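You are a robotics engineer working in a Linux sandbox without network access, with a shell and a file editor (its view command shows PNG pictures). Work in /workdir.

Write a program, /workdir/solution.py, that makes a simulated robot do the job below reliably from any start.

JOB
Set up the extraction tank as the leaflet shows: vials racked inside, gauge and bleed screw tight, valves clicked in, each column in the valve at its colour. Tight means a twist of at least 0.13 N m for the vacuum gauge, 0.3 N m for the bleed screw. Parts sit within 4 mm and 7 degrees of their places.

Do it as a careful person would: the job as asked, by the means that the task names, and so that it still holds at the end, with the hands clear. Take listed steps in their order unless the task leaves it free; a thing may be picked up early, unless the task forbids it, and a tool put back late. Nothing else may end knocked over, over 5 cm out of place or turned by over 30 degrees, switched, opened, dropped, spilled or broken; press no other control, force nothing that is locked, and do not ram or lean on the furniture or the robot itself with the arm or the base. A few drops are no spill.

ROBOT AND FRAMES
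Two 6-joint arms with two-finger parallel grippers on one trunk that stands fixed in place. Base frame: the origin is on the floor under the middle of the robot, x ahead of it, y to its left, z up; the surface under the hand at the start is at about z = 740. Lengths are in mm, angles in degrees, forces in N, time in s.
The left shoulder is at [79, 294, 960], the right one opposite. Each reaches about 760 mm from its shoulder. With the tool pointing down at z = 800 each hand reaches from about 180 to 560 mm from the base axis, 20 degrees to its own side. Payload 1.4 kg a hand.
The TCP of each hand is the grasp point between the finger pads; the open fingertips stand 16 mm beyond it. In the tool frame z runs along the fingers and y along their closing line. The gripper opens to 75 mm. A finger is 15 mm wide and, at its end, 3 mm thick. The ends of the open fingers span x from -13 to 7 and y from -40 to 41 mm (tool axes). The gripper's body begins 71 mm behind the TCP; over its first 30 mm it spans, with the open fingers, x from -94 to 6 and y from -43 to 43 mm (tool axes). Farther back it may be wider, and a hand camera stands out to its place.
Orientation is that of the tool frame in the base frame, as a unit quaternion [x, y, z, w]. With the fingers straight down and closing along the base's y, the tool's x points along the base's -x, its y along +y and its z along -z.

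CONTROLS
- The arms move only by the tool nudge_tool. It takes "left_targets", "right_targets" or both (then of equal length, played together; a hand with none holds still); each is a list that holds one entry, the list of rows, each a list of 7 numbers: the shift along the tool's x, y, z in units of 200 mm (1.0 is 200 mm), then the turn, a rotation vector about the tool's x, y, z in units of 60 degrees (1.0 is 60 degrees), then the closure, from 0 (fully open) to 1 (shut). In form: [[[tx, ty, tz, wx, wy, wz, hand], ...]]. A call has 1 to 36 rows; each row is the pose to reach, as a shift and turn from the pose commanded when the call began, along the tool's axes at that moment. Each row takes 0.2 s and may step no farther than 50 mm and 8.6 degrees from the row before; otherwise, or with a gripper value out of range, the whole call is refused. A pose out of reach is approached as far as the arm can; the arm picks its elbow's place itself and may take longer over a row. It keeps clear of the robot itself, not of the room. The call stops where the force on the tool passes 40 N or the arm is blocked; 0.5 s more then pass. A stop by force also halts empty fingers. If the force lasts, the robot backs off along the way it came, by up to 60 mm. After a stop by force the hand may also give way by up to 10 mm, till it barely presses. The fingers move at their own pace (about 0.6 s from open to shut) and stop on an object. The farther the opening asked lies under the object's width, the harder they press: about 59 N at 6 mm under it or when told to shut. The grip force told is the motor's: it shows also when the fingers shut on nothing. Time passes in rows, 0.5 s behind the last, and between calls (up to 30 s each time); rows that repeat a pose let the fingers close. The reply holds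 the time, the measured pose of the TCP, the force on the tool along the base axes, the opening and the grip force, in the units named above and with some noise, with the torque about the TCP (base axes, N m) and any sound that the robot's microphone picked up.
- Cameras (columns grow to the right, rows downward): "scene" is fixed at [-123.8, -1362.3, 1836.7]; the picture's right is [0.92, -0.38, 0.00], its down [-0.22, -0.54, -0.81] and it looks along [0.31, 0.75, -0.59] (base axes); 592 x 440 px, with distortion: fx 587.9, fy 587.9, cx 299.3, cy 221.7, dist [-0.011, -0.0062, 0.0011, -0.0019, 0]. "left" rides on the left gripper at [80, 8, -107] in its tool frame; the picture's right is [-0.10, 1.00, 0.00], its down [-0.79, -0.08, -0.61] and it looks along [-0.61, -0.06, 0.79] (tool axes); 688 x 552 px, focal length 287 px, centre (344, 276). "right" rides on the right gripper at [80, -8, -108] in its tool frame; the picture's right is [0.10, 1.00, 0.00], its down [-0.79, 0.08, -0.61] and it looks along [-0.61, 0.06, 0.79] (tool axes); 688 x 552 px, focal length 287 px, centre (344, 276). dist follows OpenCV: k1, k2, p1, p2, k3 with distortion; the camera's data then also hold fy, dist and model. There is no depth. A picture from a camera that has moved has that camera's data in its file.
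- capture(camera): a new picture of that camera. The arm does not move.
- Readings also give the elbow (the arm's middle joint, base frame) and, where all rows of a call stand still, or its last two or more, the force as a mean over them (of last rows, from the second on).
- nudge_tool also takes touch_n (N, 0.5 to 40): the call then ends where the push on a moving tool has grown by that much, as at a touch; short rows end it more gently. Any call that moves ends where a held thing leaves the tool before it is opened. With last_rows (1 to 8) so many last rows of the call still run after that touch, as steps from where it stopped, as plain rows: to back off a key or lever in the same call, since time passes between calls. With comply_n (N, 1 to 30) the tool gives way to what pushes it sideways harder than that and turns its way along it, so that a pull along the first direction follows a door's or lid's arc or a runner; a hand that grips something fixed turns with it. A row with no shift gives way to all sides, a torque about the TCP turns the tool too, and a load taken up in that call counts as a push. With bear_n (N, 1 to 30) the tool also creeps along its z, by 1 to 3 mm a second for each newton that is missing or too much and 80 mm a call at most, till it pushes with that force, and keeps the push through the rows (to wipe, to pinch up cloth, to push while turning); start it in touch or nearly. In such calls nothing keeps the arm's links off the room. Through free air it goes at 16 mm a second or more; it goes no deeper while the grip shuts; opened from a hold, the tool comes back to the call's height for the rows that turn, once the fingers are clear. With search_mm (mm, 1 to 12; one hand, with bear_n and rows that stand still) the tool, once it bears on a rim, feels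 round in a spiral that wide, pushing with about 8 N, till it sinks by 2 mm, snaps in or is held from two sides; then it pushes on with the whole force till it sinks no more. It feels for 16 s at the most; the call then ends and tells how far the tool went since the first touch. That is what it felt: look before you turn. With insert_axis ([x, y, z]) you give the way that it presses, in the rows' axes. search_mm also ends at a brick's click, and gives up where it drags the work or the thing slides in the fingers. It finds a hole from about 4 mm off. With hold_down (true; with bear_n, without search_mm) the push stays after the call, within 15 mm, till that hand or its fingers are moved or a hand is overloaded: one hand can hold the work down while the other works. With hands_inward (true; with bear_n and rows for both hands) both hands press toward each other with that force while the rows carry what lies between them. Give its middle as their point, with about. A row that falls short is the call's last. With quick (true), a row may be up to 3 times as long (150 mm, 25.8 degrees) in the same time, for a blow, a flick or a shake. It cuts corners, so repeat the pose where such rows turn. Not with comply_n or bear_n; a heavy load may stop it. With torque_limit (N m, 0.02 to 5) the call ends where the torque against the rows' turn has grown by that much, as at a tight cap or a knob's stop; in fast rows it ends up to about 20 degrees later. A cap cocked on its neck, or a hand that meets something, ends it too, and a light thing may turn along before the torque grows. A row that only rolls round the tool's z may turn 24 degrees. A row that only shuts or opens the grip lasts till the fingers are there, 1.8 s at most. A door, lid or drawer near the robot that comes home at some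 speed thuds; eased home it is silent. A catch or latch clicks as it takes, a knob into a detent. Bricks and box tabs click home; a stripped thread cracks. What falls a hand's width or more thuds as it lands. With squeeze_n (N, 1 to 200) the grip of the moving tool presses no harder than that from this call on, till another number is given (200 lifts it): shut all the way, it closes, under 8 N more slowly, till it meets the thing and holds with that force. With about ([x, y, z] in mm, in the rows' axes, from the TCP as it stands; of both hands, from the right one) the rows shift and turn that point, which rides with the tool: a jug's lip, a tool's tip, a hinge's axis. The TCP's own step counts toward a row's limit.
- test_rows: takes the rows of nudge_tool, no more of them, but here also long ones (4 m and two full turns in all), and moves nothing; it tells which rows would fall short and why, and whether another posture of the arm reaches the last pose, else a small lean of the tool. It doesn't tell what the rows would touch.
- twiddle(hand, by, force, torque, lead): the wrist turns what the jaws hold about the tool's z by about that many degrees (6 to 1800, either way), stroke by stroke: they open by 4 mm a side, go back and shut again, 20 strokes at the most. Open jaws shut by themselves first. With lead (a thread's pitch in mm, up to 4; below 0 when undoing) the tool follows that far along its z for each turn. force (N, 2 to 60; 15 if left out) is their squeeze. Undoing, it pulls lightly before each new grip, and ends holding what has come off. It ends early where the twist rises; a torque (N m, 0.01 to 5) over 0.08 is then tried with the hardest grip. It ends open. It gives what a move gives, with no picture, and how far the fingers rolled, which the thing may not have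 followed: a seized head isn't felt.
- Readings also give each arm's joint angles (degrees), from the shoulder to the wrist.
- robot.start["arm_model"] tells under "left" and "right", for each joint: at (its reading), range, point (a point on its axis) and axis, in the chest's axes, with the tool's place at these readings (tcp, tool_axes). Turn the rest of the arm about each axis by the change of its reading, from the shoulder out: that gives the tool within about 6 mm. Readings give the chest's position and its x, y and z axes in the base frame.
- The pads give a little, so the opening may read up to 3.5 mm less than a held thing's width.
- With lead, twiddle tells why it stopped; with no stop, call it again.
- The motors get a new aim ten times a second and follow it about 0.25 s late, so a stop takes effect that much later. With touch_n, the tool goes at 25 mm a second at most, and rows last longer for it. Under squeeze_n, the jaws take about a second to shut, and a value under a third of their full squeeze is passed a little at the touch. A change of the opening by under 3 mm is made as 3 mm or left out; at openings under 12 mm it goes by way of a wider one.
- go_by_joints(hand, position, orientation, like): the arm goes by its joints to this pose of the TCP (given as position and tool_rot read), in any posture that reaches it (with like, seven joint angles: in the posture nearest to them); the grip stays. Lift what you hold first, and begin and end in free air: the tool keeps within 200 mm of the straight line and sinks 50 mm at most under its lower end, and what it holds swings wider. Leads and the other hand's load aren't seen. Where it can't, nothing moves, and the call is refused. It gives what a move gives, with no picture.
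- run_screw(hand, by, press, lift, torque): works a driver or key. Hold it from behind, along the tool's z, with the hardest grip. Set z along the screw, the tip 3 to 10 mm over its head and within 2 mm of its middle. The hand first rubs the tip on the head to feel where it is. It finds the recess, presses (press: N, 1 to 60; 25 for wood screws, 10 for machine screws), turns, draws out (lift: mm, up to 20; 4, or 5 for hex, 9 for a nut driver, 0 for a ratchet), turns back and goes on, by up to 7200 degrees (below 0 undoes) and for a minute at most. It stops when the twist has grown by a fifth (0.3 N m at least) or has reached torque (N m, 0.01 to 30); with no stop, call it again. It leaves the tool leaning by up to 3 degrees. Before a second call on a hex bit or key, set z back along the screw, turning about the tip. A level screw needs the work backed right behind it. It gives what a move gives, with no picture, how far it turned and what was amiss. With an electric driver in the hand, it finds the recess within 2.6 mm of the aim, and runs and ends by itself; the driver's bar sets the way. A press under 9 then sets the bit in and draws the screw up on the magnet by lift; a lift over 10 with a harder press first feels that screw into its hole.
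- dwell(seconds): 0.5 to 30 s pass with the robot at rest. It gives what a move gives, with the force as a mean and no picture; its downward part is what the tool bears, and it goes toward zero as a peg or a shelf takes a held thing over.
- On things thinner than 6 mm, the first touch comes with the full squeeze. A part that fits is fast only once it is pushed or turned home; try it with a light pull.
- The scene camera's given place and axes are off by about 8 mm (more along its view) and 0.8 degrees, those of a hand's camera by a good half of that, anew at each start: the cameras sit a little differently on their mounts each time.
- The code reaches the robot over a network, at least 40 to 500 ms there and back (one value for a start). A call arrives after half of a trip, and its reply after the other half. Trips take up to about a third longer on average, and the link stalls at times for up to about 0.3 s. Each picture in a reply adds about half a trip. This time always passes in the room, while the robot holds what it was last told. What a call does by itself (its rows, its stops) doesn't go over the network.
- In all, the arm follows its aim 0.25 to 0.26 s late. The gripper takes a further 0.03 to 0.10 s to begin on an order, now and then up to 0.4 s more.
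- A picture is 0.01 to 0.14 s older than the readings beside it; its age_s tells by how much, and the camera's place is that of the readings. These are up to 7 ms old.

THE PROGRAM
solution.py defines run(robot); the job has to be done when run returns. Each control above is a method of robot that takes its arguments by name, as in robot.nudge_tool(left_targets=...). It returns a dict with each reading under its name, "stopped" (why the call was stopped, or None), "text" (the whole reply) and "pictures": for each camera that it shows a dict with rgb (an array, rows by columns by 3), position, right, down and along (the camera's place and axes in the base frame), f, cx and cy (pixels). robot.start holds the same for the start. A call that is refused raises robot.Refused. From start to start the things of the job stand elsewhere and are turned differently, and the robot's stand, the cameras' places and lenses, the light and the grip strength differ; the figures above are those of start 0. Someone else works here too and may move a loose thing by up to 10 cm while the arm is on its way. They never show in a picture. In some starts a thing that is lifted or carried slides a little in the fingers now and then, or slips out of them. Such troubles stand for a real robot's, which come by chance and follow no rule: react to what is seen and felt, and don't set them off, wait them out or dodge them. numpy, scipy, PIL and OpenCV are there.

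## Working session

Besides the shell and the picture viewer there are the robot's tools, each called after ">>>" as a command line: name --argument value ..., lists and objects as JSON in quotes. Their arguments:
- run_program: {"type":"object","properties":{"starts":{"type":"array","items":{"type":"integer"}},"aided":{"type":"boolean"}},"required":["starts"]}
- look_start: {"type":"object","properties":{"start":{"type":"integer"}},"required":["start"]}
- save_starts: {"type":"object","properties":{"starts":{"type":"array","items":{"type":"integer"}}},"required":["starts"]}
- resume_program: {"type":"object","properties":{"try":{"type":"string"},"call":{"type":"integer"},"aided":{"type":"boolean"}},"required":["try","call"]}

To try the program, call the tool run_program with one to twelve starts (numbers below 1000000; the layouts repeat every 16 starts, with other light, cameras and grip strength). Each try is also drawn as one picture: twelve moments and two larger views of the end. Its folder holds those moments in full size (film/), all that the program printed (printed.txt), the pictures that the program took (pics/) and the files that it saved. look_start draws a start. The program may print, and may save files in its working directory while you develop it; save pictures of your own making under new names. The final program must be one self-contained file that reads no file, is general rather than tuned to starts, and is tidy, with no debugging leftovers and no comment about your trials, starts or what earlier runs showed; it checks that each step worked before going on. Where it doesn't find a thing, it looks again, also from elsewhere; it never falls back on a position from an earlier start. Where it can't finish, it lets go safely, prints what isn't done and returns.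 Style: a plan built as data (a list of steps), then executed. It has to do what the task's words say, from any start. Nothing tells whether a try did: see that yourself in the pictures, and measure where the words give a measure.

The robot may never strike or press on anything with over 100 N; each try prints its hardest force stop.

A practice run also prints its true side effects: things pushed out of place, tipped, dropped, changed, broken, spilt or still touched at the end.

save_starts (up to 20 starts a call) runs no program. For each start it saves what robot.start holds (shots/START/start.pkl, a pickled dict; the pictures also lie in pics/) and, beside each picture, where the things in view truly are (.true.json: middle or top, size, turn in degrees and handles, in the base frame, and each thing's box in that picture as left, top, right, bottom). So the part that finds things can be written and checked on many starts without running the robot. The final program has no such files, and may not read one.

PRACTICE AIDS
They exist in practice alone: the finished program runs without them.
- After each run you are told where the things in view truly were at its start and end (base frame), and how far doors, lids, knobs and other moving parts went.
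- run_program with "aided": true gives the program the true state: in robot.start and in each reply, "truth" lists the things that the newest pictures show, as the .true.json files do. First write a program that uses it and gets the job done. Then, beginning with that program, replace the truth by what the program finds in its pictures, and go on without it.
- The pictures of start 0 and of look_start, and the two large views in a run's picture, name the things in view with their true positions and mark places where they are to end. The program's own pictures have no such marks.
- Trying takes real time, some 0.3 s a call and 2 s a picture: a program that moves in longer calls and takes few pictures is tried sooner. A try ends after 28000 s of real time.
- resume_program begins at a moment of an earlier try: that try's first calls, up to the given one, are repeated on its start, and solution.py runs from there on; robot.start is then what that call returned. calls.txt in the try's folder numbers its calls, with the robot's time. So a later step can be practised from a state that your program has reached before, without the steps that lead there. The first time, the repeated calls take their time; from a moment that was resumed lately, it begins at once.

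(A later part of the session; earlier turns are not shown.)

View /workdir/v/hand0.png

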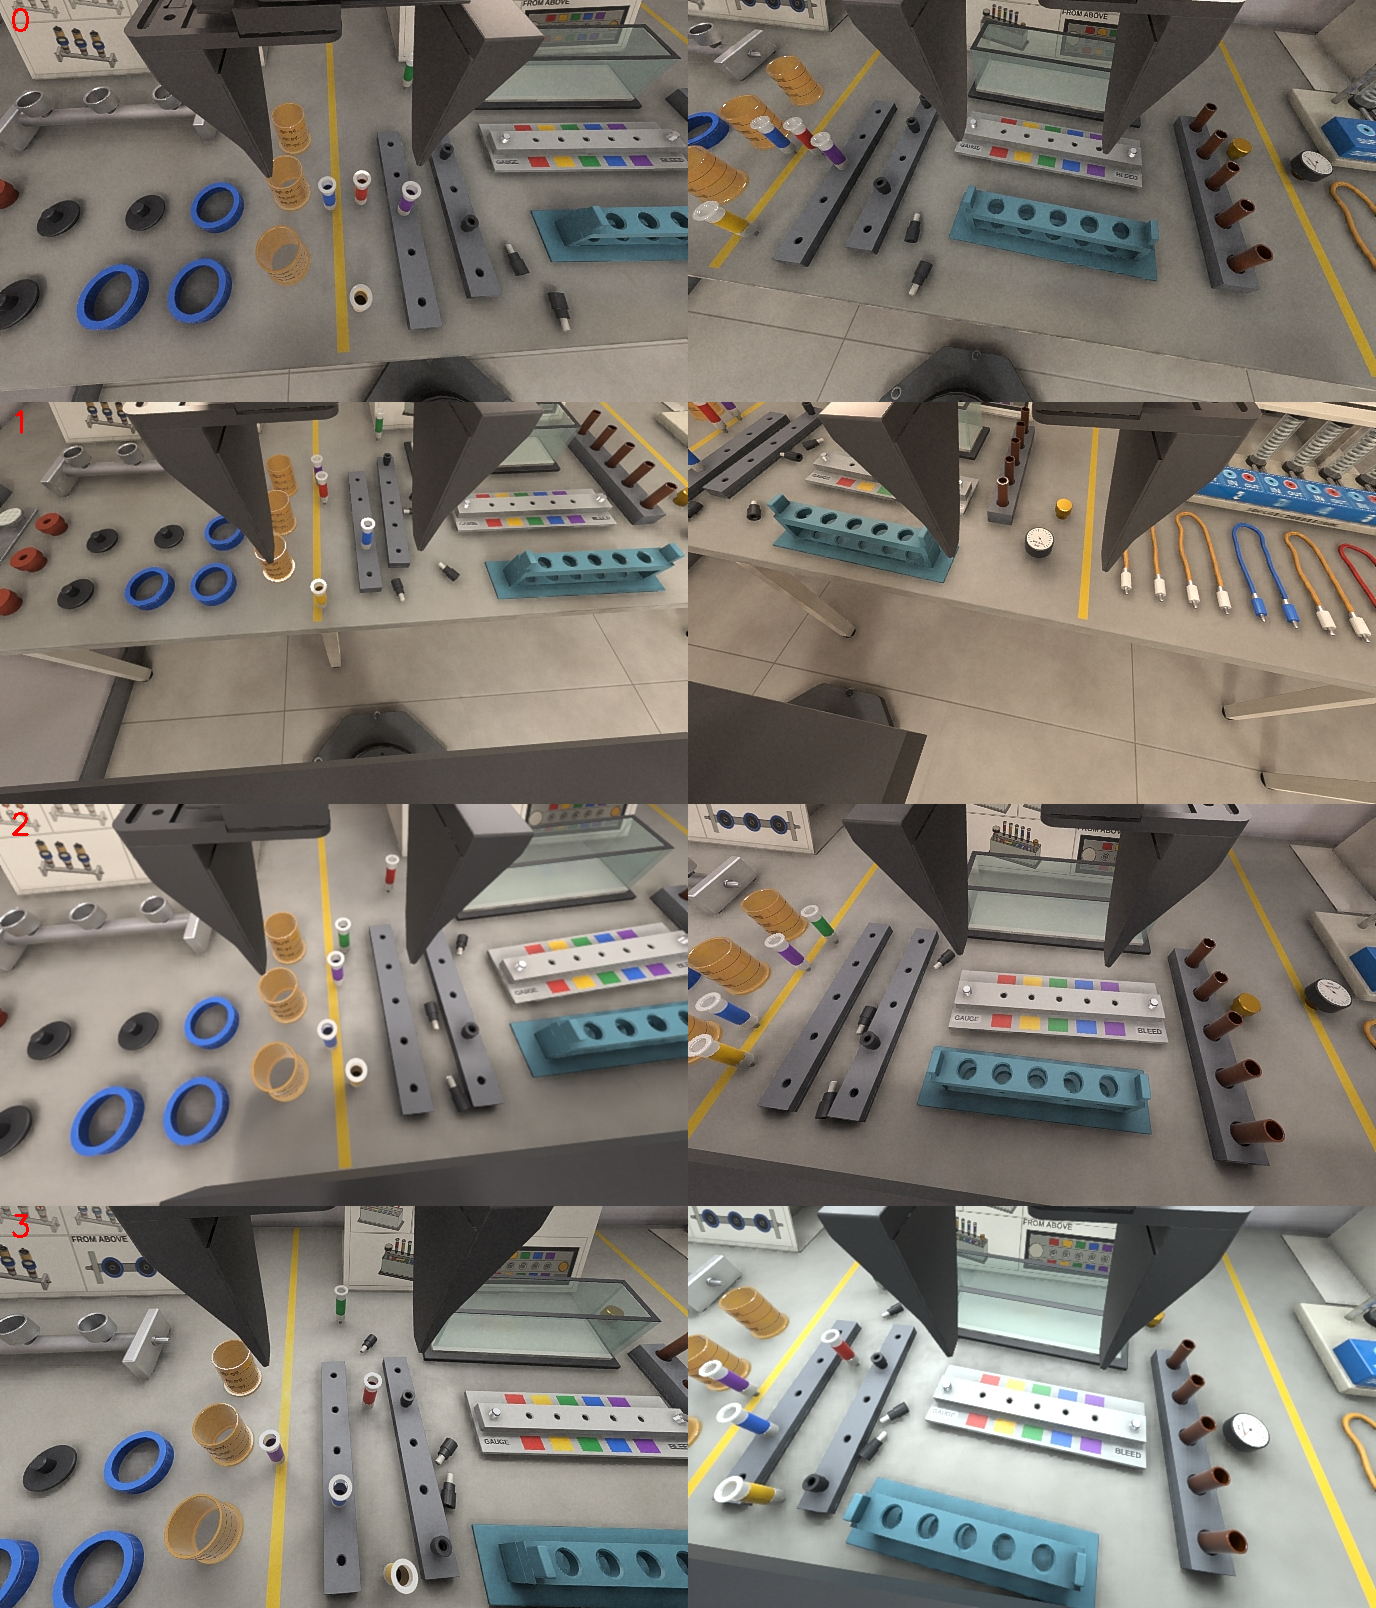

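View /workdir/v/hand1.png

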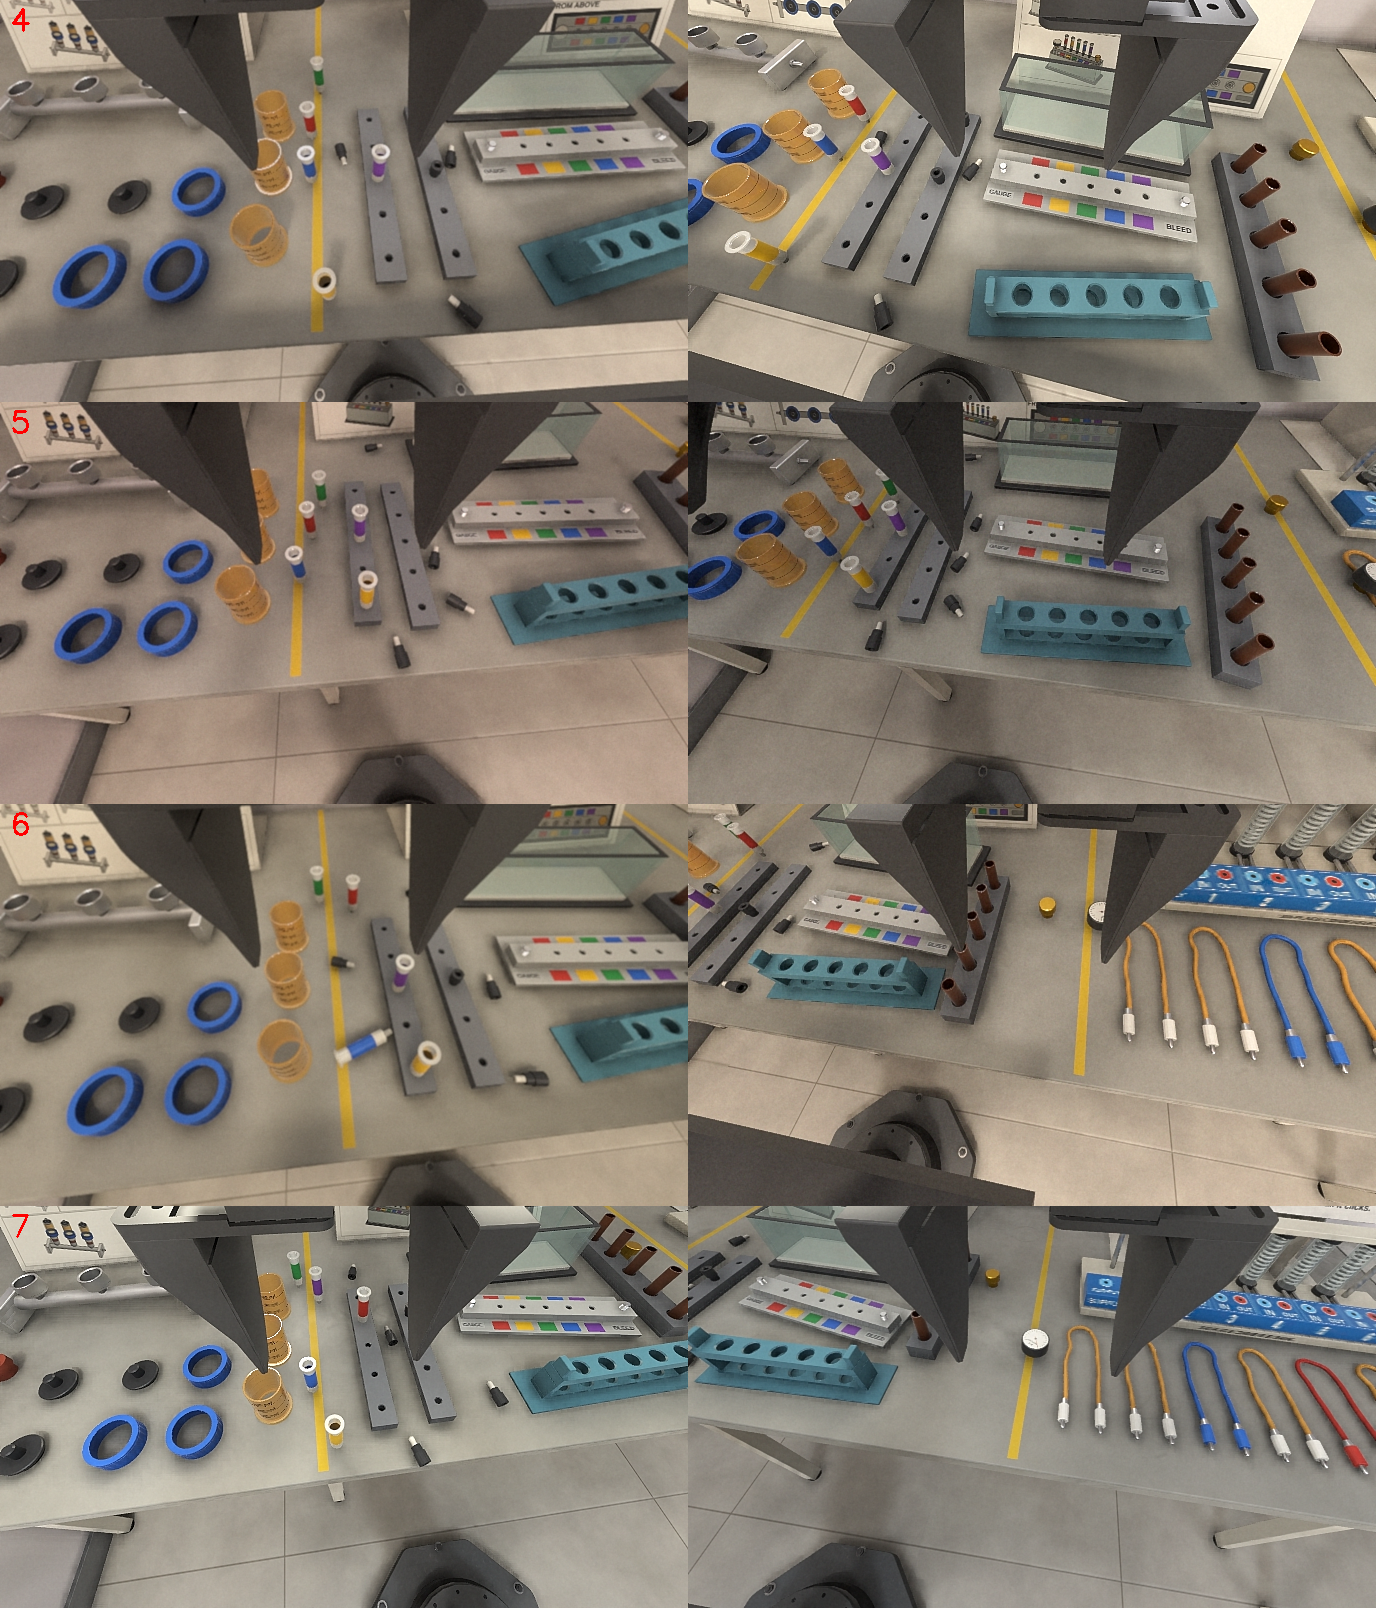

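View /workdir/v/hand2.png

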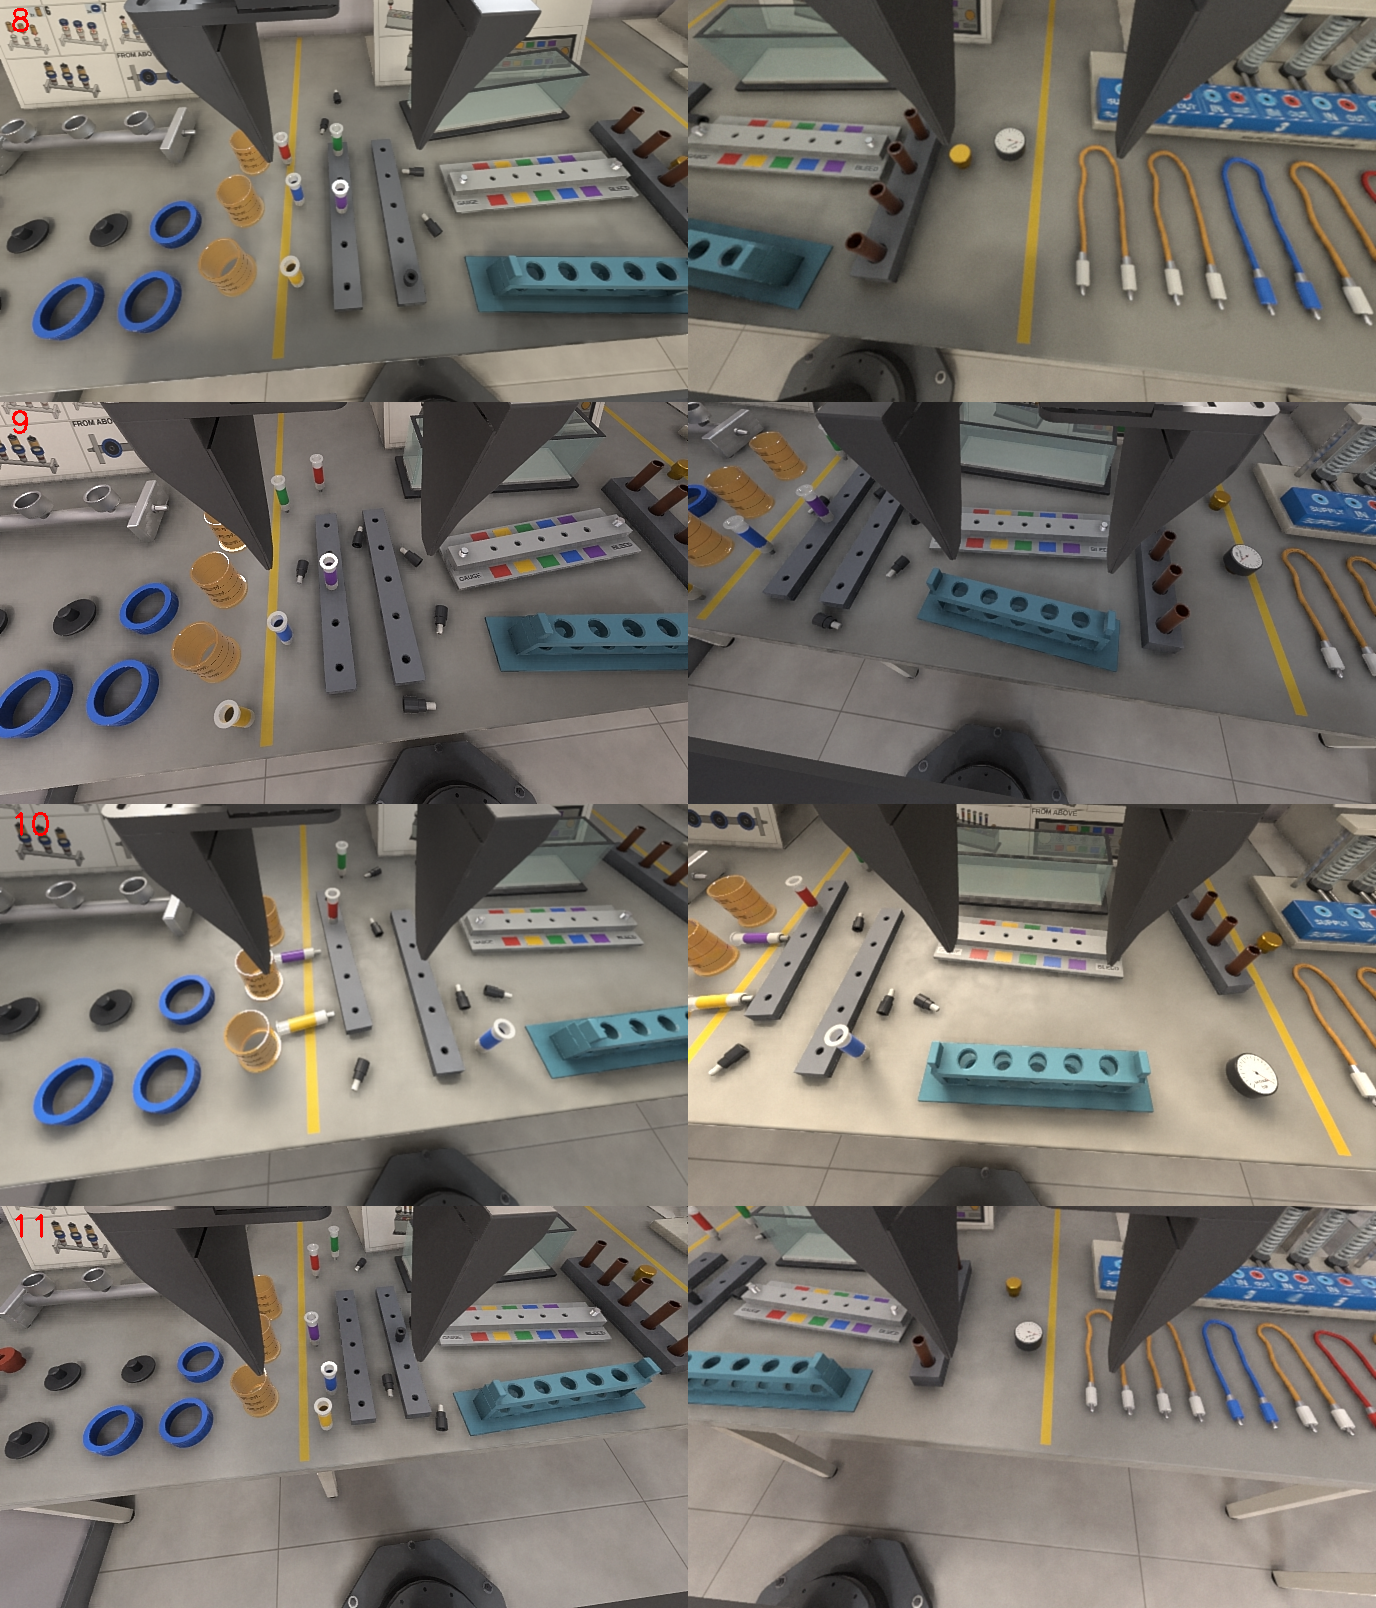

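View /workdir/v/hand3.png

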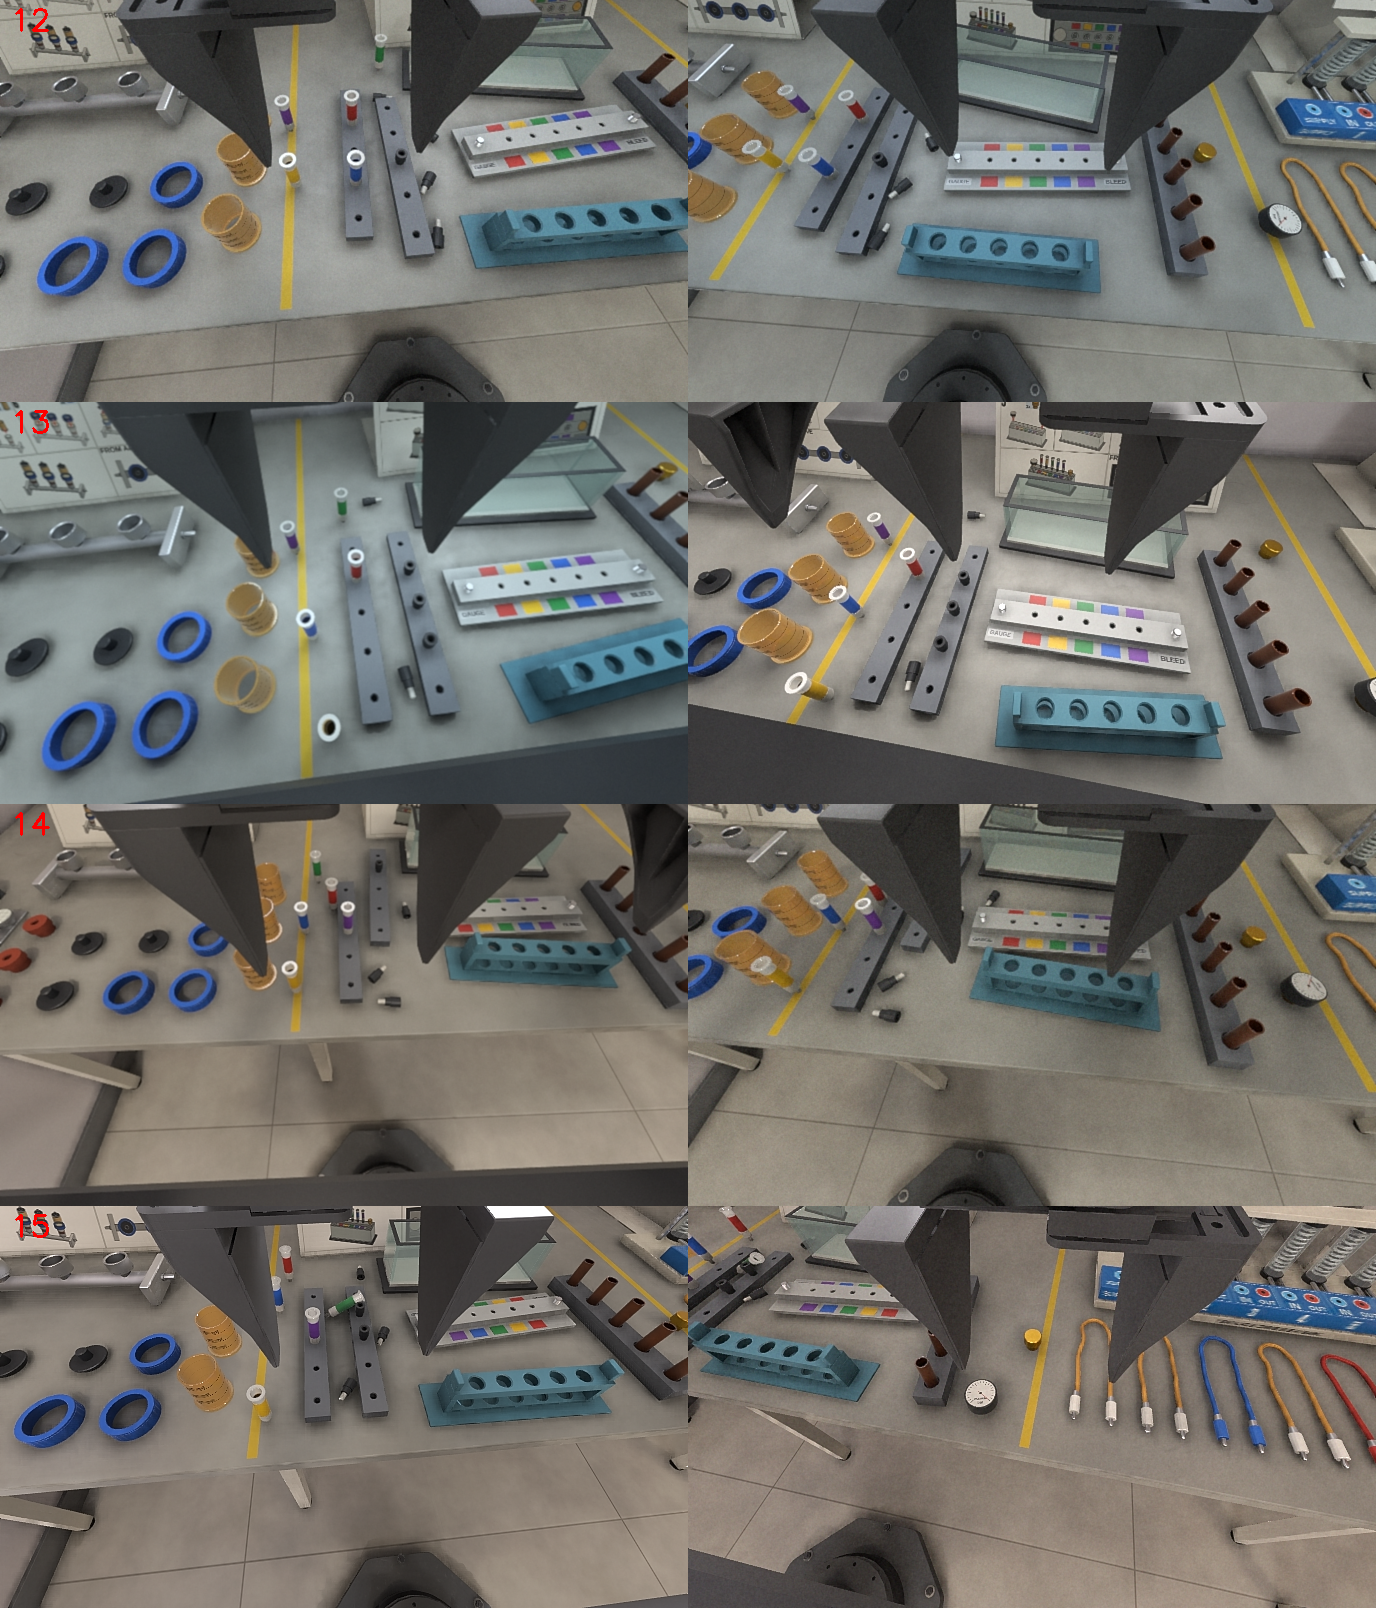

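```bash
cd /workdir; mkdir -p dev; cat > dev/kin.py <<'EOF'
import numpy as np, pickle
from scipy.spatial.transform import Rotation as Rot
from scipy.optimize import least_squares
J=[0,1,3,4,5,6]
def rot(v): return Rot.from_rotvec(v).as_matrix()
class Arm:
    def __init__(s,m):
        s.at=np.radians(np.array(m['at'])[J]); s.rng=np.radians(np.array(m['range'])[J])
        s.pt=np.array(m['point'])[J]+[0,0,960]; s.ax=np.array(m['axis'])[J]; s.ax/=np.linalg.norm(s.ax,axis=1)[:,None]
        s.tcp=np.array(m['tcp'])+[0,0,960]; s.R0=Rot.from_matrix(np.array(m['tool_axes']).T).as_matrix()
    def fk(s,q):
        R=np.eye(3); t=np.zeros(3); pts=[];axs=[]
        for i in range(6):
            pts.append(R@s.pt[i]+t); axs.append(R@s.ax[i])
            Ri=rot(s.ax[i]*(q[i]-s.at[i])); t=t+R@(s.pt[i]-Ri@s.pt[i]); R=R@Ri
        return R@s.tcp+t,R@s.R0,np.array(pts),np.array(axs)
    def ik(s,p,R,q0=None):
        q=s.at.copy() if q0 is None else q0.copy()
        for it in range(80):
            pp,RR,pts,axs=s.fk(q)
            e=np.r_[p-pp,200*Rot.from_matrix(R@RR.T).as_rotvec()]
            if np.linalg.norm(e)<.05: break
            Jm=np.r_[np.cross(axs,pp-pts).T,200*axs.T]
            dq=np.linalg.solve(Jm.T@Jm+25*np.eye(6),Jm.T@e); dq*=min(1,.3/np.abs(dq).max())
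            q=np.clip(q+dq,s.rng[:,0],s.rng[:,1])
        return q,np.linalg.norm(e)
DOWN=np.diag([-1.,1,-1])
def toolR(yaw,pitch): return rot([0,0,np.radians(yaw)])@rot([0,-np.radians(pitch),0])@DOWN
if __name__=='__main__':
    np.set_printoptions(precision=1,suppress=True,linewidth=150)
    d=pickle.load(open('shots/0/start.pkl','rb'))
    A=Arm(d['arm_model']['right'])
    for q in ([0,0,0,0,90,0],[0,0,90,0,90,0],[0,0,90,90,90,0]):
        p,R,pts,axs=A.fk(np.radians(q)); print(q,p,'\n',R,'\n',np.c_[pts,axs])
    for z in (750,800,860,900,950,1000):
        out=[]
        for yaw,pitch in ((0,0),(90,0),(110,0),(0,15),(0,30),(0,45),(0,60),(0,75),(0,90),(0,-15),(0,-30),(0,-45)):
            ok=[r for r in range(60,800,10) if A.ik(np.array([60+r,-300,z]),toolR(yaw,pitch))[1]<.5]
            out.append((yaw,pitch,ok[0] if ok else None,ok[-1] if ok else None))
        print(z,out)
    for s in range(16):
        d=pickle.load(open(f'shots/{s}/start.pkl','rb'))
        print(s,d['left_position'],d['left_tool_rot'],d['right_position'],d['right_tool_rot'],d['chest position'],d['pictures']['left']['f'],d['pictures']['right']['f'],d['pictures']['left']['rgb'].shape,d['pictures']['left'].get('dist'),d['pictures']['scene']['position'])
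EOF
python3 dev/kin.py
```

```text
[0, 0, 0, 0, 90, 0] [  63.9 -300.  1709.3] 
 [[ 1.  0. -0.]
 [-0.  1. -0.]
 [ 0.  0.  1.]] 
 [[  60.  -300.   919.1    0.     0.     1. ]
 [  80.  -300.   960.     0.     1.     0. ]
 [  80.  -300.  1223.9    0.     1.     0. ]
 [  19.9 -300.  1468.9    0.     1.    -0. ]
 [ -19.6 -300.  1542.9    1.    -0.     0. ]
 [  19.9 -300.  1578.3   -0.    -0.     1. ]]
[0, 0, 90, 0, 90, 0] [ 565.3 -300.  1240. ] 
 [[ 0.  0.  1.]
 [-0.  1. -0.]
 [-1. -0.  0.]] 
 [[  60.  -300.   919.1    0.     0.     1. ]
 [  80.  -300.   960.     0.     1.     0. ]
 [  80.  -300.  1223.9    0.     1.     0. ]
 [ 325.  -300.  1284.     0.     1.    -0. ]
 [ 399.  -300.  1323.5    0.    -0.    -1. ]
 [ 434.3 -300.  1284.1    1.    -0.     0. ]]
[0, 0, 90, 90, 90, 0] [ 281.  -300.  1043.7] 
 [[-1. -0.  0.]
 [-0.  1. -0.]
 [-0. -0. -1.]] 
 [[  60.  -300.   919.1    0.     0.     1. ]
 [  80.  -300.   960.     0.     1.     0. ]
 [  80.  -300.  1223.9    0.     1.     0. ]
 [ 325.  -300.  1284.     0.     1.    -0. ]
 [ 364.5 -300.  1210.    -1.    -0.    -0. ]
 [ 325.  -300.  1174.7    0.    -0.    -1. ]]
750 [(0, 0, 60, 490), (90, 0, 90, 530), (110, 0, 110, 540), (0, 15, 120, 550), (0, 30, 190, 610), (0, 45, 250, 670), (0, 60, 330, 720), (0, 75, 470, 740), (0, 90, 590, 740), (0, -15, 60, 430), (0, -30, 60, 350), (0, -45, 60, 280)]
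800 [(0, 0, 60, 480), (90, 0, 60, 520), (110, 0, 60, 540), (0, 15, 60, 540), (0, 30, 150, 610), (0, 45, 240, 670), (0, 60, 300, 720), (0, 75, 420, 750), (0, 90, 570, 760), (0, -15, 60, 420), (0, -30, 60, 340), (0, -45, 60, 260)]
860 [(0, 0, 60, 470), (90, 0, 60, 510), (110, 0, 60, 520), (0, 15, 60, 530), (0, 30, 60, 600), (0, 45, 130, 660), (0, 60, 270, 710), (0, 75, 330, 750), (0, 90, 520, 770), (0, -15, 60, 390), (0, -30, 60, 300), (0, -45, 60, 220)]
900 [(0, 0, 60, 450), (90, 0, 60, 490), (110, 0, 60, 510), (0, 15, 60, 520), (0, 30, 60, 590), (0, 45, 110, 650), (0, 60, 180, 710), (0, 75, 320, 750), (0, 90, 470, 770), (0, -15, 60, 360), (0, -30, 60, 260), (0, -45, 60, 180)]
950 [(0, 0, 60, 410), (90, 0, 60, 450), (110, 0, 80, 470), (0, 15, 60, 500), (0, 30, 60, 560), (0, 45, 70, 630), (0, 60, 160, 700), (0, 75, 220, 740), (0, 90, 340, 770), (0, -15, 60, 300), (0, -30, 60, 170), (0, -45, None, None)]
1000 [(0, 0, 100, 350), (90, 0, 130, 390), (110, 0, 150, 410), (0, 15, 70, 460), (0, 30, 60, 540), (0, 45, 60, 610), (0, 60, 110, 680), (0, 75, 190, 730), (0, 90, 240, 770), (0, -15, None, None), (0, -30, None, None), (0, -45, None, None)]
0 [344.3, 203.4, 982.8] [0.0, 1.0, 0.0, 0.015] [319.3, -106.2, 983.2] [-0.001, 1.0, 0.0, 0.009] [-0.1, -0.2, 959.9] 287.0 287.0 (552, 688, 3) None [ -123.8 -1362.3  1836.7]
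1 [262.8, 72.0, 1024.4] [0.002, 1.0, -0.011, 0.001] [248.1, -481.3, 980.9] [0.003, 1.0, -0.009, -0.004] [-0.1, 0.0, 960.0] 287.0 287.0 (552, 688, 3) None [ 343.5 -762.5 1537.2]
2 [262.5, 302.1, 981.5] [0.001, 1.0, 0.006, 0.014] [273.4, 8.2, 984.2] [-0.001, 1.0, 0.01, 0.001] [-0.1, 0.1, 960.0] 287.0 287.0 (552, 688, 3) None [ 180.3  690.6 1382.7]
3 [297.3, 259.9, 982.2] [0.001, 1.0, -0.006, 0.004] [272.3, -26.3, 984.1] [-0.003, 1.0, 0.007, 0.003] [0.1, 0.0, 959.9] 287.0 287.0 (552, 688, 3) None [-171.7  809.6 2243.5]
4 [264.0, 81.5, 983.2] [0.0, 1.0, -0.003, 0.009] [294.8, -158.2, 982.4] [0.001, 1.0, 0.007, 0.004] [0.0, -0.1, 960.1] 287.0 287.0 (552, 688, 3) None [ 141.2 -316.9 1761.5]
5 [315.9, 108.1, 984.0] [0.001, 1.0, -0.01, 0.003] [308.3, -140.8, 987.0] [-0.001, 1.0, 0.004, 0.015] [-0.1, 0.3, 959.9] 287.0 287.0 (552, 688, 3) None [ 171.1 -908.9 1353.5]
6 [331.9, 218.4, 983.5] [0.002, 1.0, 0.004, 0.006] [284.4, -429.9, 981.4] [0.0, 1.0, -0.008, -0.005] [0.2, -0.1, 960.0] 287.0 287.0 (552, 688, 3) None [ -85.6  763.4 2180.6]
7 [314.3, 240.4, 982.7] [0.0, 1.0, -0.003, 0.005] [290.5, -422.7, 981.0] [0.003, 1.0, -0.01, -0.003] [-0.0, 0.2, 960.0] 287.0 287.0 (552, 688, 3) None [ 166.2  690.3 1805.5]
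8 [278.4, 189.3, 1022.0] [0.0, 1.0, 0.004, 0.005] [288.9, -416.2, 978.9] [0.002, 1.0, -0.004, -0.009] [-0.1, 0.0, 960.0] 287.0 287.0 (552, 688, 3) None [ 221.7 -177.4 1747.5]
9 [328.0, 224.3, 984.1] [-0.001, 1.0, 0.003, 0.007] [268.1, -63.6, 984.1] [-0.001, 1.0, 0.0, 0.008] [-0.0, 0.1, 960.1] 287.0 287.0 (552, 688, 3) None [ 230.7  642.  1462.3]
10 [318.0, 237.5, 982.4] [0.0, 1.0, 0.005, 0.005] [318.0, -101.7, 983.7] [-0.003, 1.0, 0.007, 0.004] [0.2, 0.1, 960.0] 287.0 287.0 (552, 688, 3) None [  51.  -667.3 1427.1]
11 [291.8, 167.1, 1007.0] [0.001, 1.0, 0.002, 0.006] [280.1, -439.6, 980.2] [0.002, 1.0, -0.006, -0.006] [0.1, -0.1, 960.0] 287.0 287.0 (552, 688, 3) None [  19.2  756.7 1579.5]
12 [305.5, 141.1, 983.1] [-0.007, 1.0, 0.002, 0.005] [307.6, -133.4, 1016.5] [-0.003, 1.0, 0.003, 0.008] [0.1, 0.0, 959.9] 287.0 287.0 (552, 688, 3) None [ -40.2 -895.6 1709.4]
13 [254.5, 96.1, 1015.8] [0.003, 1.0, -0.01, 0.002] [245.6, -110.3, 1027.0] [-0.002, 1.0, -0.003, -0.01] [-0.0, -0.0, 960.0] 287.0 287.0 (552, 688, 3) None [  57.6 -777.4 1403.5]
14 [254.8, 95.6, 1027.0] [0.002, 1.0, -0.009, 0.0] [300.1, -144.9, 983.5] [-0.003, 1.0, 0.009, 0.003] [0.1, 0.2, 959.9] 287.0 287.0 (552, 688, 3) None [   71.9 -1032.6  1607.5]
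15 [288.1, 167.5, 982.3] [0.002, 1.0, -0.006, 0.002] [284.4, -427.3, 980.4] [0.003, 1.0, -0.004, -0.005] [0.1, 0.0, 960.0] 287.0 287.0 (552, 688, 3) None [ 260.1  376.9 1603. ]
```

```bash
cd /workdir; cat > dev/base0.py <<'EOF'
import numpy as np, pickle, time, json
from scipy.spatial.transform import Rotation as Rot
def rot(v): return Rot.from_rotvec(v).as_matrix()
def rvec(R): return Rot.from_matrix(R).as_rotvec()
DOWN=np.diag([-1.,1,-1])
def toolR(yaw,pitch): return rot([0,0,np.radians(yaw)])@rot([0,-np.radians(pitch),0])@DOWN
np.set_printoptions(precision=1,suppress=True,linewidth=150)
class Hand:
    def __init__(s,robot,name):
        s.robot=robot; s.n=name; s.r=robot.start; s.cp,s.cR=s.pose(); s.g=0.; s.log=[]
    def pose(s): return np.array(s.r[s.n+'_position']),Rot.from_quat(s.r[s.n+'_tool_rot']).as_matrix()
    def move(s,p,R=None,g=None,step=30,astep=7,hold=0,**kw):
        p=np.array(p,float); R=s.cR if R is None else R; g=s.g if g is None else g
        d=s.cR.T@(p-s.cp); w=np.degrees(rvec(s.cR.T@R))
        n=int(max(1,np.ceil(np.linalg.norm(d)/step),np.ceil(np.linalg.norm(w)/astep)))
        rows=[[*(d*k/n/200),*(w*k/n/60),g] for k in range(1,n+1)]
        rows+= [rows[-1]]*hold
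        t=time.time()
        s.r=s.robot.nudge_tool(**{s.n+'_targets':[[[float(x) for x in r] for r in rows]]},**kw)
        s.cp,s.cR,s.g=p,R,g
        a,b=s.pose()
        print(s.n,'move',p,'err',a-p,np.degrees(rvec(b@R.T)),'F',s.r[s.n+'_contact_force'],'stop',s.r['stopped'],'pics',list(s.r['pictures']),'t',s.r['clock'],round(time.time()-t,2))
        return s.r
    def snap(s,tag=''):
        r=s.robot.capture(camera=s.n)
        s.log.append((tag,r,{k:v for k,v in s.r.items() if k!='pictures'}))
        return r
EOF
cat dev/base0.py > solution.py; cat >> solution.py <<'EOF'
def run(robot):
    print([a for a in dir(robot) if not a.startswith('_')])
    R=Hand(robot,'right'); L=Hand(robot,'left')
    print(robot.start.keys())
    r=R.move([480,-125,1020],toolR(0,50)); print(r['text']); print(r.keys())
    r=R.snap(); print(r['text']); print(r.keys())
    R.move([600,-125,1020],toolR(0,65)); R.snap()
    R.move([660,-60,1050],toolR(0,70)); R.snap()
    R.move([660,-190,1050],toolR(0,70)); R.snap()
    R.move([650,-190,950],toolR(0,60)); R.snap()
    R.move([650,-60,950],toolR(0,60)); R.snap()
    R.move([590,-125,900],toolR(0,30)); R.snap()
    R.move([470,-125,830],toolR(0,0)); R.snap()
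    R.move([470,-30,830],toolR(0,20)); R.snap()
    R.move([470,-220,830],toolR(0,20)); R.snap()
    R.move([350,-140,850],toolR(0,0)); R.snap()
    R.move([350,-140,850],toolR(0,30)); R.snap()
    R.move([400,-340,860],toolR(0,20)); R.snap()
    R.move([480,-450,830],toolR(0,20)); R.snap()
    R.move([480,-450,800],toolR(0,50)); R.snap()
    R.move([350,-400,950],toolR(0,0))
    L.move([400,200,860],toolR(0,20)); L.snap()
    L.move([320,30,860],toolR(0,0)); 
    L.move([320,20,790],toolR(0,0)); L.snap()
    L.move([320,20,900],toolR(0,0)); 
    pickle.dump(R.log+L.log,open('log.pkl','wb'))
EOF
```

```text
(no output)
```

>>> run_program --starts '[0]' --aided true

```text
start 0: the program ran to its end; ended at 34 s after 37 calls; force stops 0; side effects: none; picture: runs/002_start0/film.png
truly, at the start (base frame, mm): vacuum tank middle [592.0, -125.0, 788.0], turned -94.0 degrees; vial rack middle [350.0, -142.0, 775.0], turned -93.0 degrees; tank lid middle [470.0, -125.0, 758.0], turned -93.0 degrees; collection vial middle [338.0, -340.0, 778.0], turned -90.0 degrees; extraction column middle [411.0, 189.0, 775.0], turned -176.0 degrees; collection vial middle [386.0, -340.0, 778.0], turned -90.0 degrees; extraction column middle [299.0, 201.0, 775.0], turned 143.0 degrees; collection vial middle [434.0, -340.0, 778.0], turned -90.0 degrees; extraction column middle [609.0, 93.0, 775.0], turned -32.0 degrees; collection vial middle [482.0, -339.0, 778.0], turned -90.0 degrees; extraction column middle [407.0, 228.0, 775.0], turned 77.0 degrees; collection vial middle [530.0, -339.0, 778.0], turned -90.0 degrees; extraction column middle [392.0, 139.0, 781.0], turned -89.0 degrees; vacuum gauge middle [487.0, -488.0, 756.0], turned -168.0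 degrees; bleed screw middle [508.0, -401.0, 753.0], turned 106.0 degrees; flow valve middle [279.0, -4.0, 747.0], turned 172.0 degrees
truly, at the end (base frame, mm): vacuum tank middle [592.0, -125.0, 788.0], turned -94.0 degrees; vial rack middle [350.0, -142.0, 775.0], turned -93.0 degrees; tank lid middle [470.0, -125.0, 758.0], turned -93.0 degrees; collection vial middle [338.0, -340.0, 778.0], turned -90.0 degrees; extraction column middle [411.0, 189.0, 775.0], turned -176.0 degrees; collection vial middle [386.0, -340.0, 778.0], turned -90.0 degrees; extraction column middle [299.0, 201.0, 775.0], turned 143.0 degrees; collection vial middle [434.0, -340.0, 778.0], turned -90.0 degrees; extraction column middle [609.0, 93.0, 775.0], turned -32.0 degrees; collection vial middle [482.0, -339.0, 778.0], turned -90.0 degrees; extraction column middle [407.0, 228.0, 775.0], turned 77.0 degrees; collection vial middle [530.0, -339.0, 778.0], turned -90.0 degrees; extraction column middle [392.0, 139.0, 781.0], turned -89.0 degrees; vacuum gauge middle [487.0, -488.0, 756.0], turned -168.0 degrees; bleed screw middle [508.0, -401.0, 753.0], turned 106.0 degrees; flow valve middle [279.0, -4.0, 747.0], turned 172.0 degrees
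'right_contact_force', 'right_ft_torque', 'right_opening', 'right_grip_force', 'right_joint angles', 'right_elbow', "right joints allow a turn about the tool's z of", 'chest position', 'chest axes', 'truth', 'pictures'])
taken
dict_keys(['stopped', 'text', 'taken', 'truth', 'pictures'])
right move [ 600. -125. 1020.] err [-4.7 -0.3 -0.6] [ 0.   0.5 -0.3] F [-2.0, -0.4, 0.6] stop None pics [] t 3.5 1.69
right move [ 660.  -60. 1050.] err [-0.1 -2.1  6.2] [ 1.  -0.5  0.3] F [-1.8, -1.2, -0.5] stop None pics [] t 4.9 1.74
right move [ 660. -190. 1050.] err [  0.7   0.9 -10.6] [-0.1  1.5 -0.5] F [4.0, 1.7, 1.7] stop None pics [] t 6.7 2.02
right move [ 650. -190.  950.] err [ 0.6  1.  11.3] [-0.5 -1.1 -0. ] F [0.6, 0.4, 0.9] stop None pics [] t 8.1 1.78
right move [650. -60. 950.] err [-0.7 -1.6  5.2] [ 0.2 -0.6  0.6] F [-5.0, -1.3, -0.6] stop None pics [] t 9.8 1.93
right move [ 590. -125.  900.] err [0.8 0.1 4.8] [-0.4 -1.1  0.1] F [-0.4, -0.8, 0.2] stop None pics [] t 11.5 1.89
right move [ 470. -125.  830.] err [ 6.6 -3.2  6.2] [ 0.1 -1.6  0.3] F [2.0, 1.0, 1.0] stop None pics [] t 13.4 2.22
right move [470. -30. 830.] err [-4.  -1.2 -8.4] [-0.3  1.6  0.5] F [1.1, -0.8, -0.3] stop None pics [] t 14.8 1.77
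right move [ 470. -220.  830.] err [-2.1  0.1 -5.9] [-0.7  1.1 -0.2] F [2.6, 0.9, 1.2] stop None pics [] t 16.9 2.34
right move [ 350. -140.  850.] err [ 2.3 -2.6 -4.1] [-0.7  0.  -0.1] F [1.6, -0.5, -0.4] stop None pics [] t 18.5 1.95
right move [ 350. -140.  850.] err [-1.3 -0.8 -2.6] [-0.2  1.2  0.2] F [1.0, 1.0, -0.2] stop None pics [] t 20.2 1.98
right move [ 400. -340.  860.] err [-1.5  0.2  0.5] [-0.3 -0.3 -0.2] F [-3.3, 1.3, -0.4] stop None pics [] t 22.2 2.44
right move [ 480. -450.  830.] err [-0.2  0.1  2.8] [-0.7 -0.5 -0.1] F [-2.5, 2.0, 0.1] stop None pics [] t 23.9 1.95
right move [ 480. -450.  800.] err [ 0.7 -1.2 -2.3] [-0.4  0.5  0.1] F [1.8, -0.6, 0.1] stop None pics [] t 25.6 2.0
right move [ 350. -400.  950.] err [-0.3  0.8  0.1] [ 0.5 -0.7  0.2] F [-1.0, 0.3, 0.3] stop None pics [] t 27.8 2.75
left move [400. 200. 860.] err [ 0.6 -0.7  6.9] [-0.6 -0.3  0.1] F [0.1, 0.1, 0.3] stop None pics [] t 29.4 1.92
left move [320.  30. 860.] err [3.3 1.9 1.8] [-0.5 -1.  -0.3] F [-2.0, 2.3, 0.7] stop None pics [] t 31.4 2.62
left move [320.  20. 790.] err [2.9 0.5 6.6] [-0.2 -0.6  0. ] F [0.5, 0.7, 1.7] stop None pics [] t 32.6 1.51
left move [320.  20. 900.] err [ 0.4  2.5 -8.5] [ 0.9  0.6 -0.1] F [0.4, -0.1, -1.3] stop None pics [] t 34.1 1.77
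```

```bash
cd /workdir; ls runs/002_start0 runs/002_start0/pics | head -70; head -c 3000 runs/002_start0/printed.txt; head -5 runs/002_start0/calls.txt; cat > dev/sheet.py <<'EOF'
import cv2,numpy as np,sys
def sheet(ims,cols,out,scale=1.0,labels=None):
    ims=[cv2.resize(np.ascontiguousarray(i),None,fx=scale,fy=scale,interpolation=cv2.INTER_CUBIC if scale>1 else cv2.INTER_AREA) for i in ims]
    h=max(i.shape[0] for i in ims); w=max(i.shape[1] for i in ims)
    rows=(len(ims)+cols-1)//cols
    S=np.zeros((rows*h,cols*w,3),np.uint8)
    for k,i in enumerate(ims):
        y,x=k//cols*h,k%cols*w
        S[y:y+i.shape[0],x:x+i.shape[1]]=i
        if labels: cv2.putText(S,str(labels[k]),(x+4,y+16),0,.55,(0,255,255),2)
    cv2.imwrite(out,S)
if __name__=='__main__':
    out,cols,scale=sys.argv[1],int(sys.argv[2]),float(sys.argv[3])
    fs=sys.argv[4:]
    sheet([cv2.imread(f)[::-1,::-1] if ('left' in f or 'right' in f) else cv2.imread(f) for f in fs],cols,out,scale,[f.split('/')[-1][:-4] for f in fs])
EOF
ls runs/002_start0/pics/*.png | head -30
```

```text
runs/002_start0:
calls.txt
film
film.png
log.pkl
pics
printed.txt
solution.py

runs/002_start0/pics:
000_left.json
000_left.png
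000_right.json
000_right.png
000_scene.json
000_scene.png
002_right.json
002_right.png
004_right.json
004_right.png
006_right.json
006_right.png
009_right.json
009_right.png
011_right.json
011_right.png
013_right.json
013_right.png
015_right.json
015_right.png
018_right.json
018_right.png
020_right.json
020_right.png
022_right.json
022_right.png
025_right.json
025_right.png
027_right.json
027_right.png
029_right.json
029_right.png
032_right.json
032_right.png
034_right.json
034_right.png
038_left.json
038_left.png
041_left.json
041_left.png
['Refused', 'start']
dict_keys(['stopped', 'text', 'clock', 'left_position', 'left_tool_rot', 'left_contact_force', 'left_ft_torque', 'left_opening', 'left_grip_force', 'left_joint angles', 'left_elbow', 'right_position', 'right_tool_rot', 'right_contact_force', 'right_ft_torque', 'right_opening', 'right_grip_force', 'right_joint angles', 'right_elbow', 'chest position', 'chest axes', 'truth', 'pictures', 'arm_model'])
right move [ 480. -125. 1020.] err [-1.9  4.2 -4.8] [0.4 1.1 0.3] F [3.3, 1.4, 1.6] stop None pics [] t 2.0 2.54
clock: 2.0
left_position: [344.6, 203.6, 982.8]
left_tool_rot: [0.0, 1.0, 0.0, 0.015]
left_contact_force: [0.0, 0.4, -0.6]
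left_ft_torque: [-0.01, 0.0, -0.02]
left_opening: 75.0
left_grip_force: 0.1
left_joint angles: [16.6, 13.9, 0.0, 88.0, 76.5, 90.5, 16.6]
left_elbow: [140.0, 276.2, 1215.8]
right_position: [478.1, -120.8, 1015.2]
right_tool_rot: [-0.001, 0.91, 0.004, 0.414]
right_contact_force: [3.3, 1.4, 1.6]
right_ft_torque: [0.04, 0.01, 0.02]
right_opening: 75.0
right_grip_force: 0.0
right_joint angles: [28.9, 9.4, 0.0, 96.8, 28.6, 111.0, 20.1]
right_elbow: [115.0, -269.0, 1220.1]
right joints allow a turn about the tool's z of: [100.0, -140.0]
chest position: [-0.1, -0.2, 959.9]
chest axes: [[1.0, 0.0, 0.0], [0.0, 1.0, 0.0], [0.0, 0.0, 1.0]]
dict_keys(['stopped', 'text', 'clock', 'left_position', 'left_tool_rot', 'left_contact_force', 'left_ft_torque', 'left_opening', 'left_grip_force', 'left_joint angles', 'left_elbow', 'right_position', 'right_tool_rot', 'right_contact_force', 'right_ft_torque', 'right_opening', 'right_grip_force', 'right_joint angles', 'right_elbow', "right joints allow a turn about the tool's z of", 'chest position', 'chest axes', 'truth', 'pictures'])
taken
dict_keys(['stopped', 'text', 'taken', 'truth', 'pictures'])
right move [ 600. -125. 1020.] err [-4.7 -0.3 -0.6] [ 0.   0.5 -0.3] F [-2.0, -0.4, 0.6] stop None pics [] t 3.5 1.69
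right move [ 660.  -60. 1050.] err [-0.1 -2.1  6.2] [ 1.  -0.5  0.3] F [-1.8, -1.2, -0.5] stop None pics [] t 4.9 1.74
right move [ 660. -190. 1050.] err [  0.7   0.9 -10.6] [-0.1  1.5 -0.5] F [4.0, 1.7, 1.7] stop None pics [] t 6.7 2.02
right move [ 650. -190.  950.] err [ 0.6  1.  11.3] [-0.5 -1.1 -0. ] F [0.6, 0.4, 0.9] stop None pics [] t 8.1 1.78
right move [650. -60. 950.] err [-0.7 -1.6  5.2] [ 0.2 -0.6  0.6] F [-5.0, -1.3, -0.6] stop None pics [] t 9.8 1.93
right move [ 590. -125.  900.] err [0.8 0.1 4.8] [-0.4 -1.1  0.1] F [-0.4, -0.8, 0.2] stop None pics [] t 11.5 1.89
right move [ 470. -125.  830.] err [ 6.6 -3.2  6.2] [ 0.1 -1.6  0.3] F [2.0, 1.0, 1.0] stop None pics [] t 13.4 2.22
right move [470. -30. 830.] err [-4.  -1.2 -8.4] [-0.3  1.6  0.5] F [1.1, -0.8, -0.3] stop None pics [] t 14.8 1.77
right move [ 470. -220.  830.] err [-2.1  0.1 -5.9] [-0.7  1.1 -0.2] F [2.6, 0.9, 1.2] stop None pics [] t 16.9 2.34
right move [ 350. -140.  850.] err [ 2.3 -2.6 -4.1] [-0.7  0.  -0.1] F [1.6, -0.5, -0.4] stop None pics [] t 18.5 1.95
right move [ 350. -140.  1 2.0 s nudge_tool
2 2.0 s capture
3 3.5 s nudge_tool
4 3.5 s capture
5 4.9 s nudge_tool
runs/002_start0/pics/000_left.png
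runs/002_start0/pics/000_right.png
runs/002_start0/pics/000_scene.png
runs/002_start0/pics/002_right.png
runs/002_start0/pics/004_right.png
runs/002_start0/pics/006_right.png
runs/002_start0/pics/009_right.png
runs/002_start0/pics/011_right.png
runs/002_start0/pics/013_right.png
runs/002_start0/pics/015_right.png
runs/002_start0/pics/018_right.png
runs/002_start0/pics/020_right.png
runs/002_start0/pics/022_right.png
runs/002_start0/pics/025_right.png
runs/002_start0/pics/027_right.png
runs/002_start0/pics/029_right.png
runs/002_start0/pics/032_right.png
runs/002_start0/pics/034_right.png
runs/002_start0/pics/038_left.png
runs/002_start0/pics/041_left.png
```

```bash
cd /workdir; P=runs/002_start0/pics; python3 dev/sheet.py v/a.png 2 1.2 $P/004_right.png $P/006_right.png $P/009_right.png $P/011_right.png; python3 dev/sheet.py v/b.png 3 0.85 $P/015_right.png $P/018_right.png $P/020_right.png $P/022_right.png $P/025_right.png $P/027_right.png $P/029_right.png $P/034_right.png $P/041_left.png
```

```text
(no output)
```

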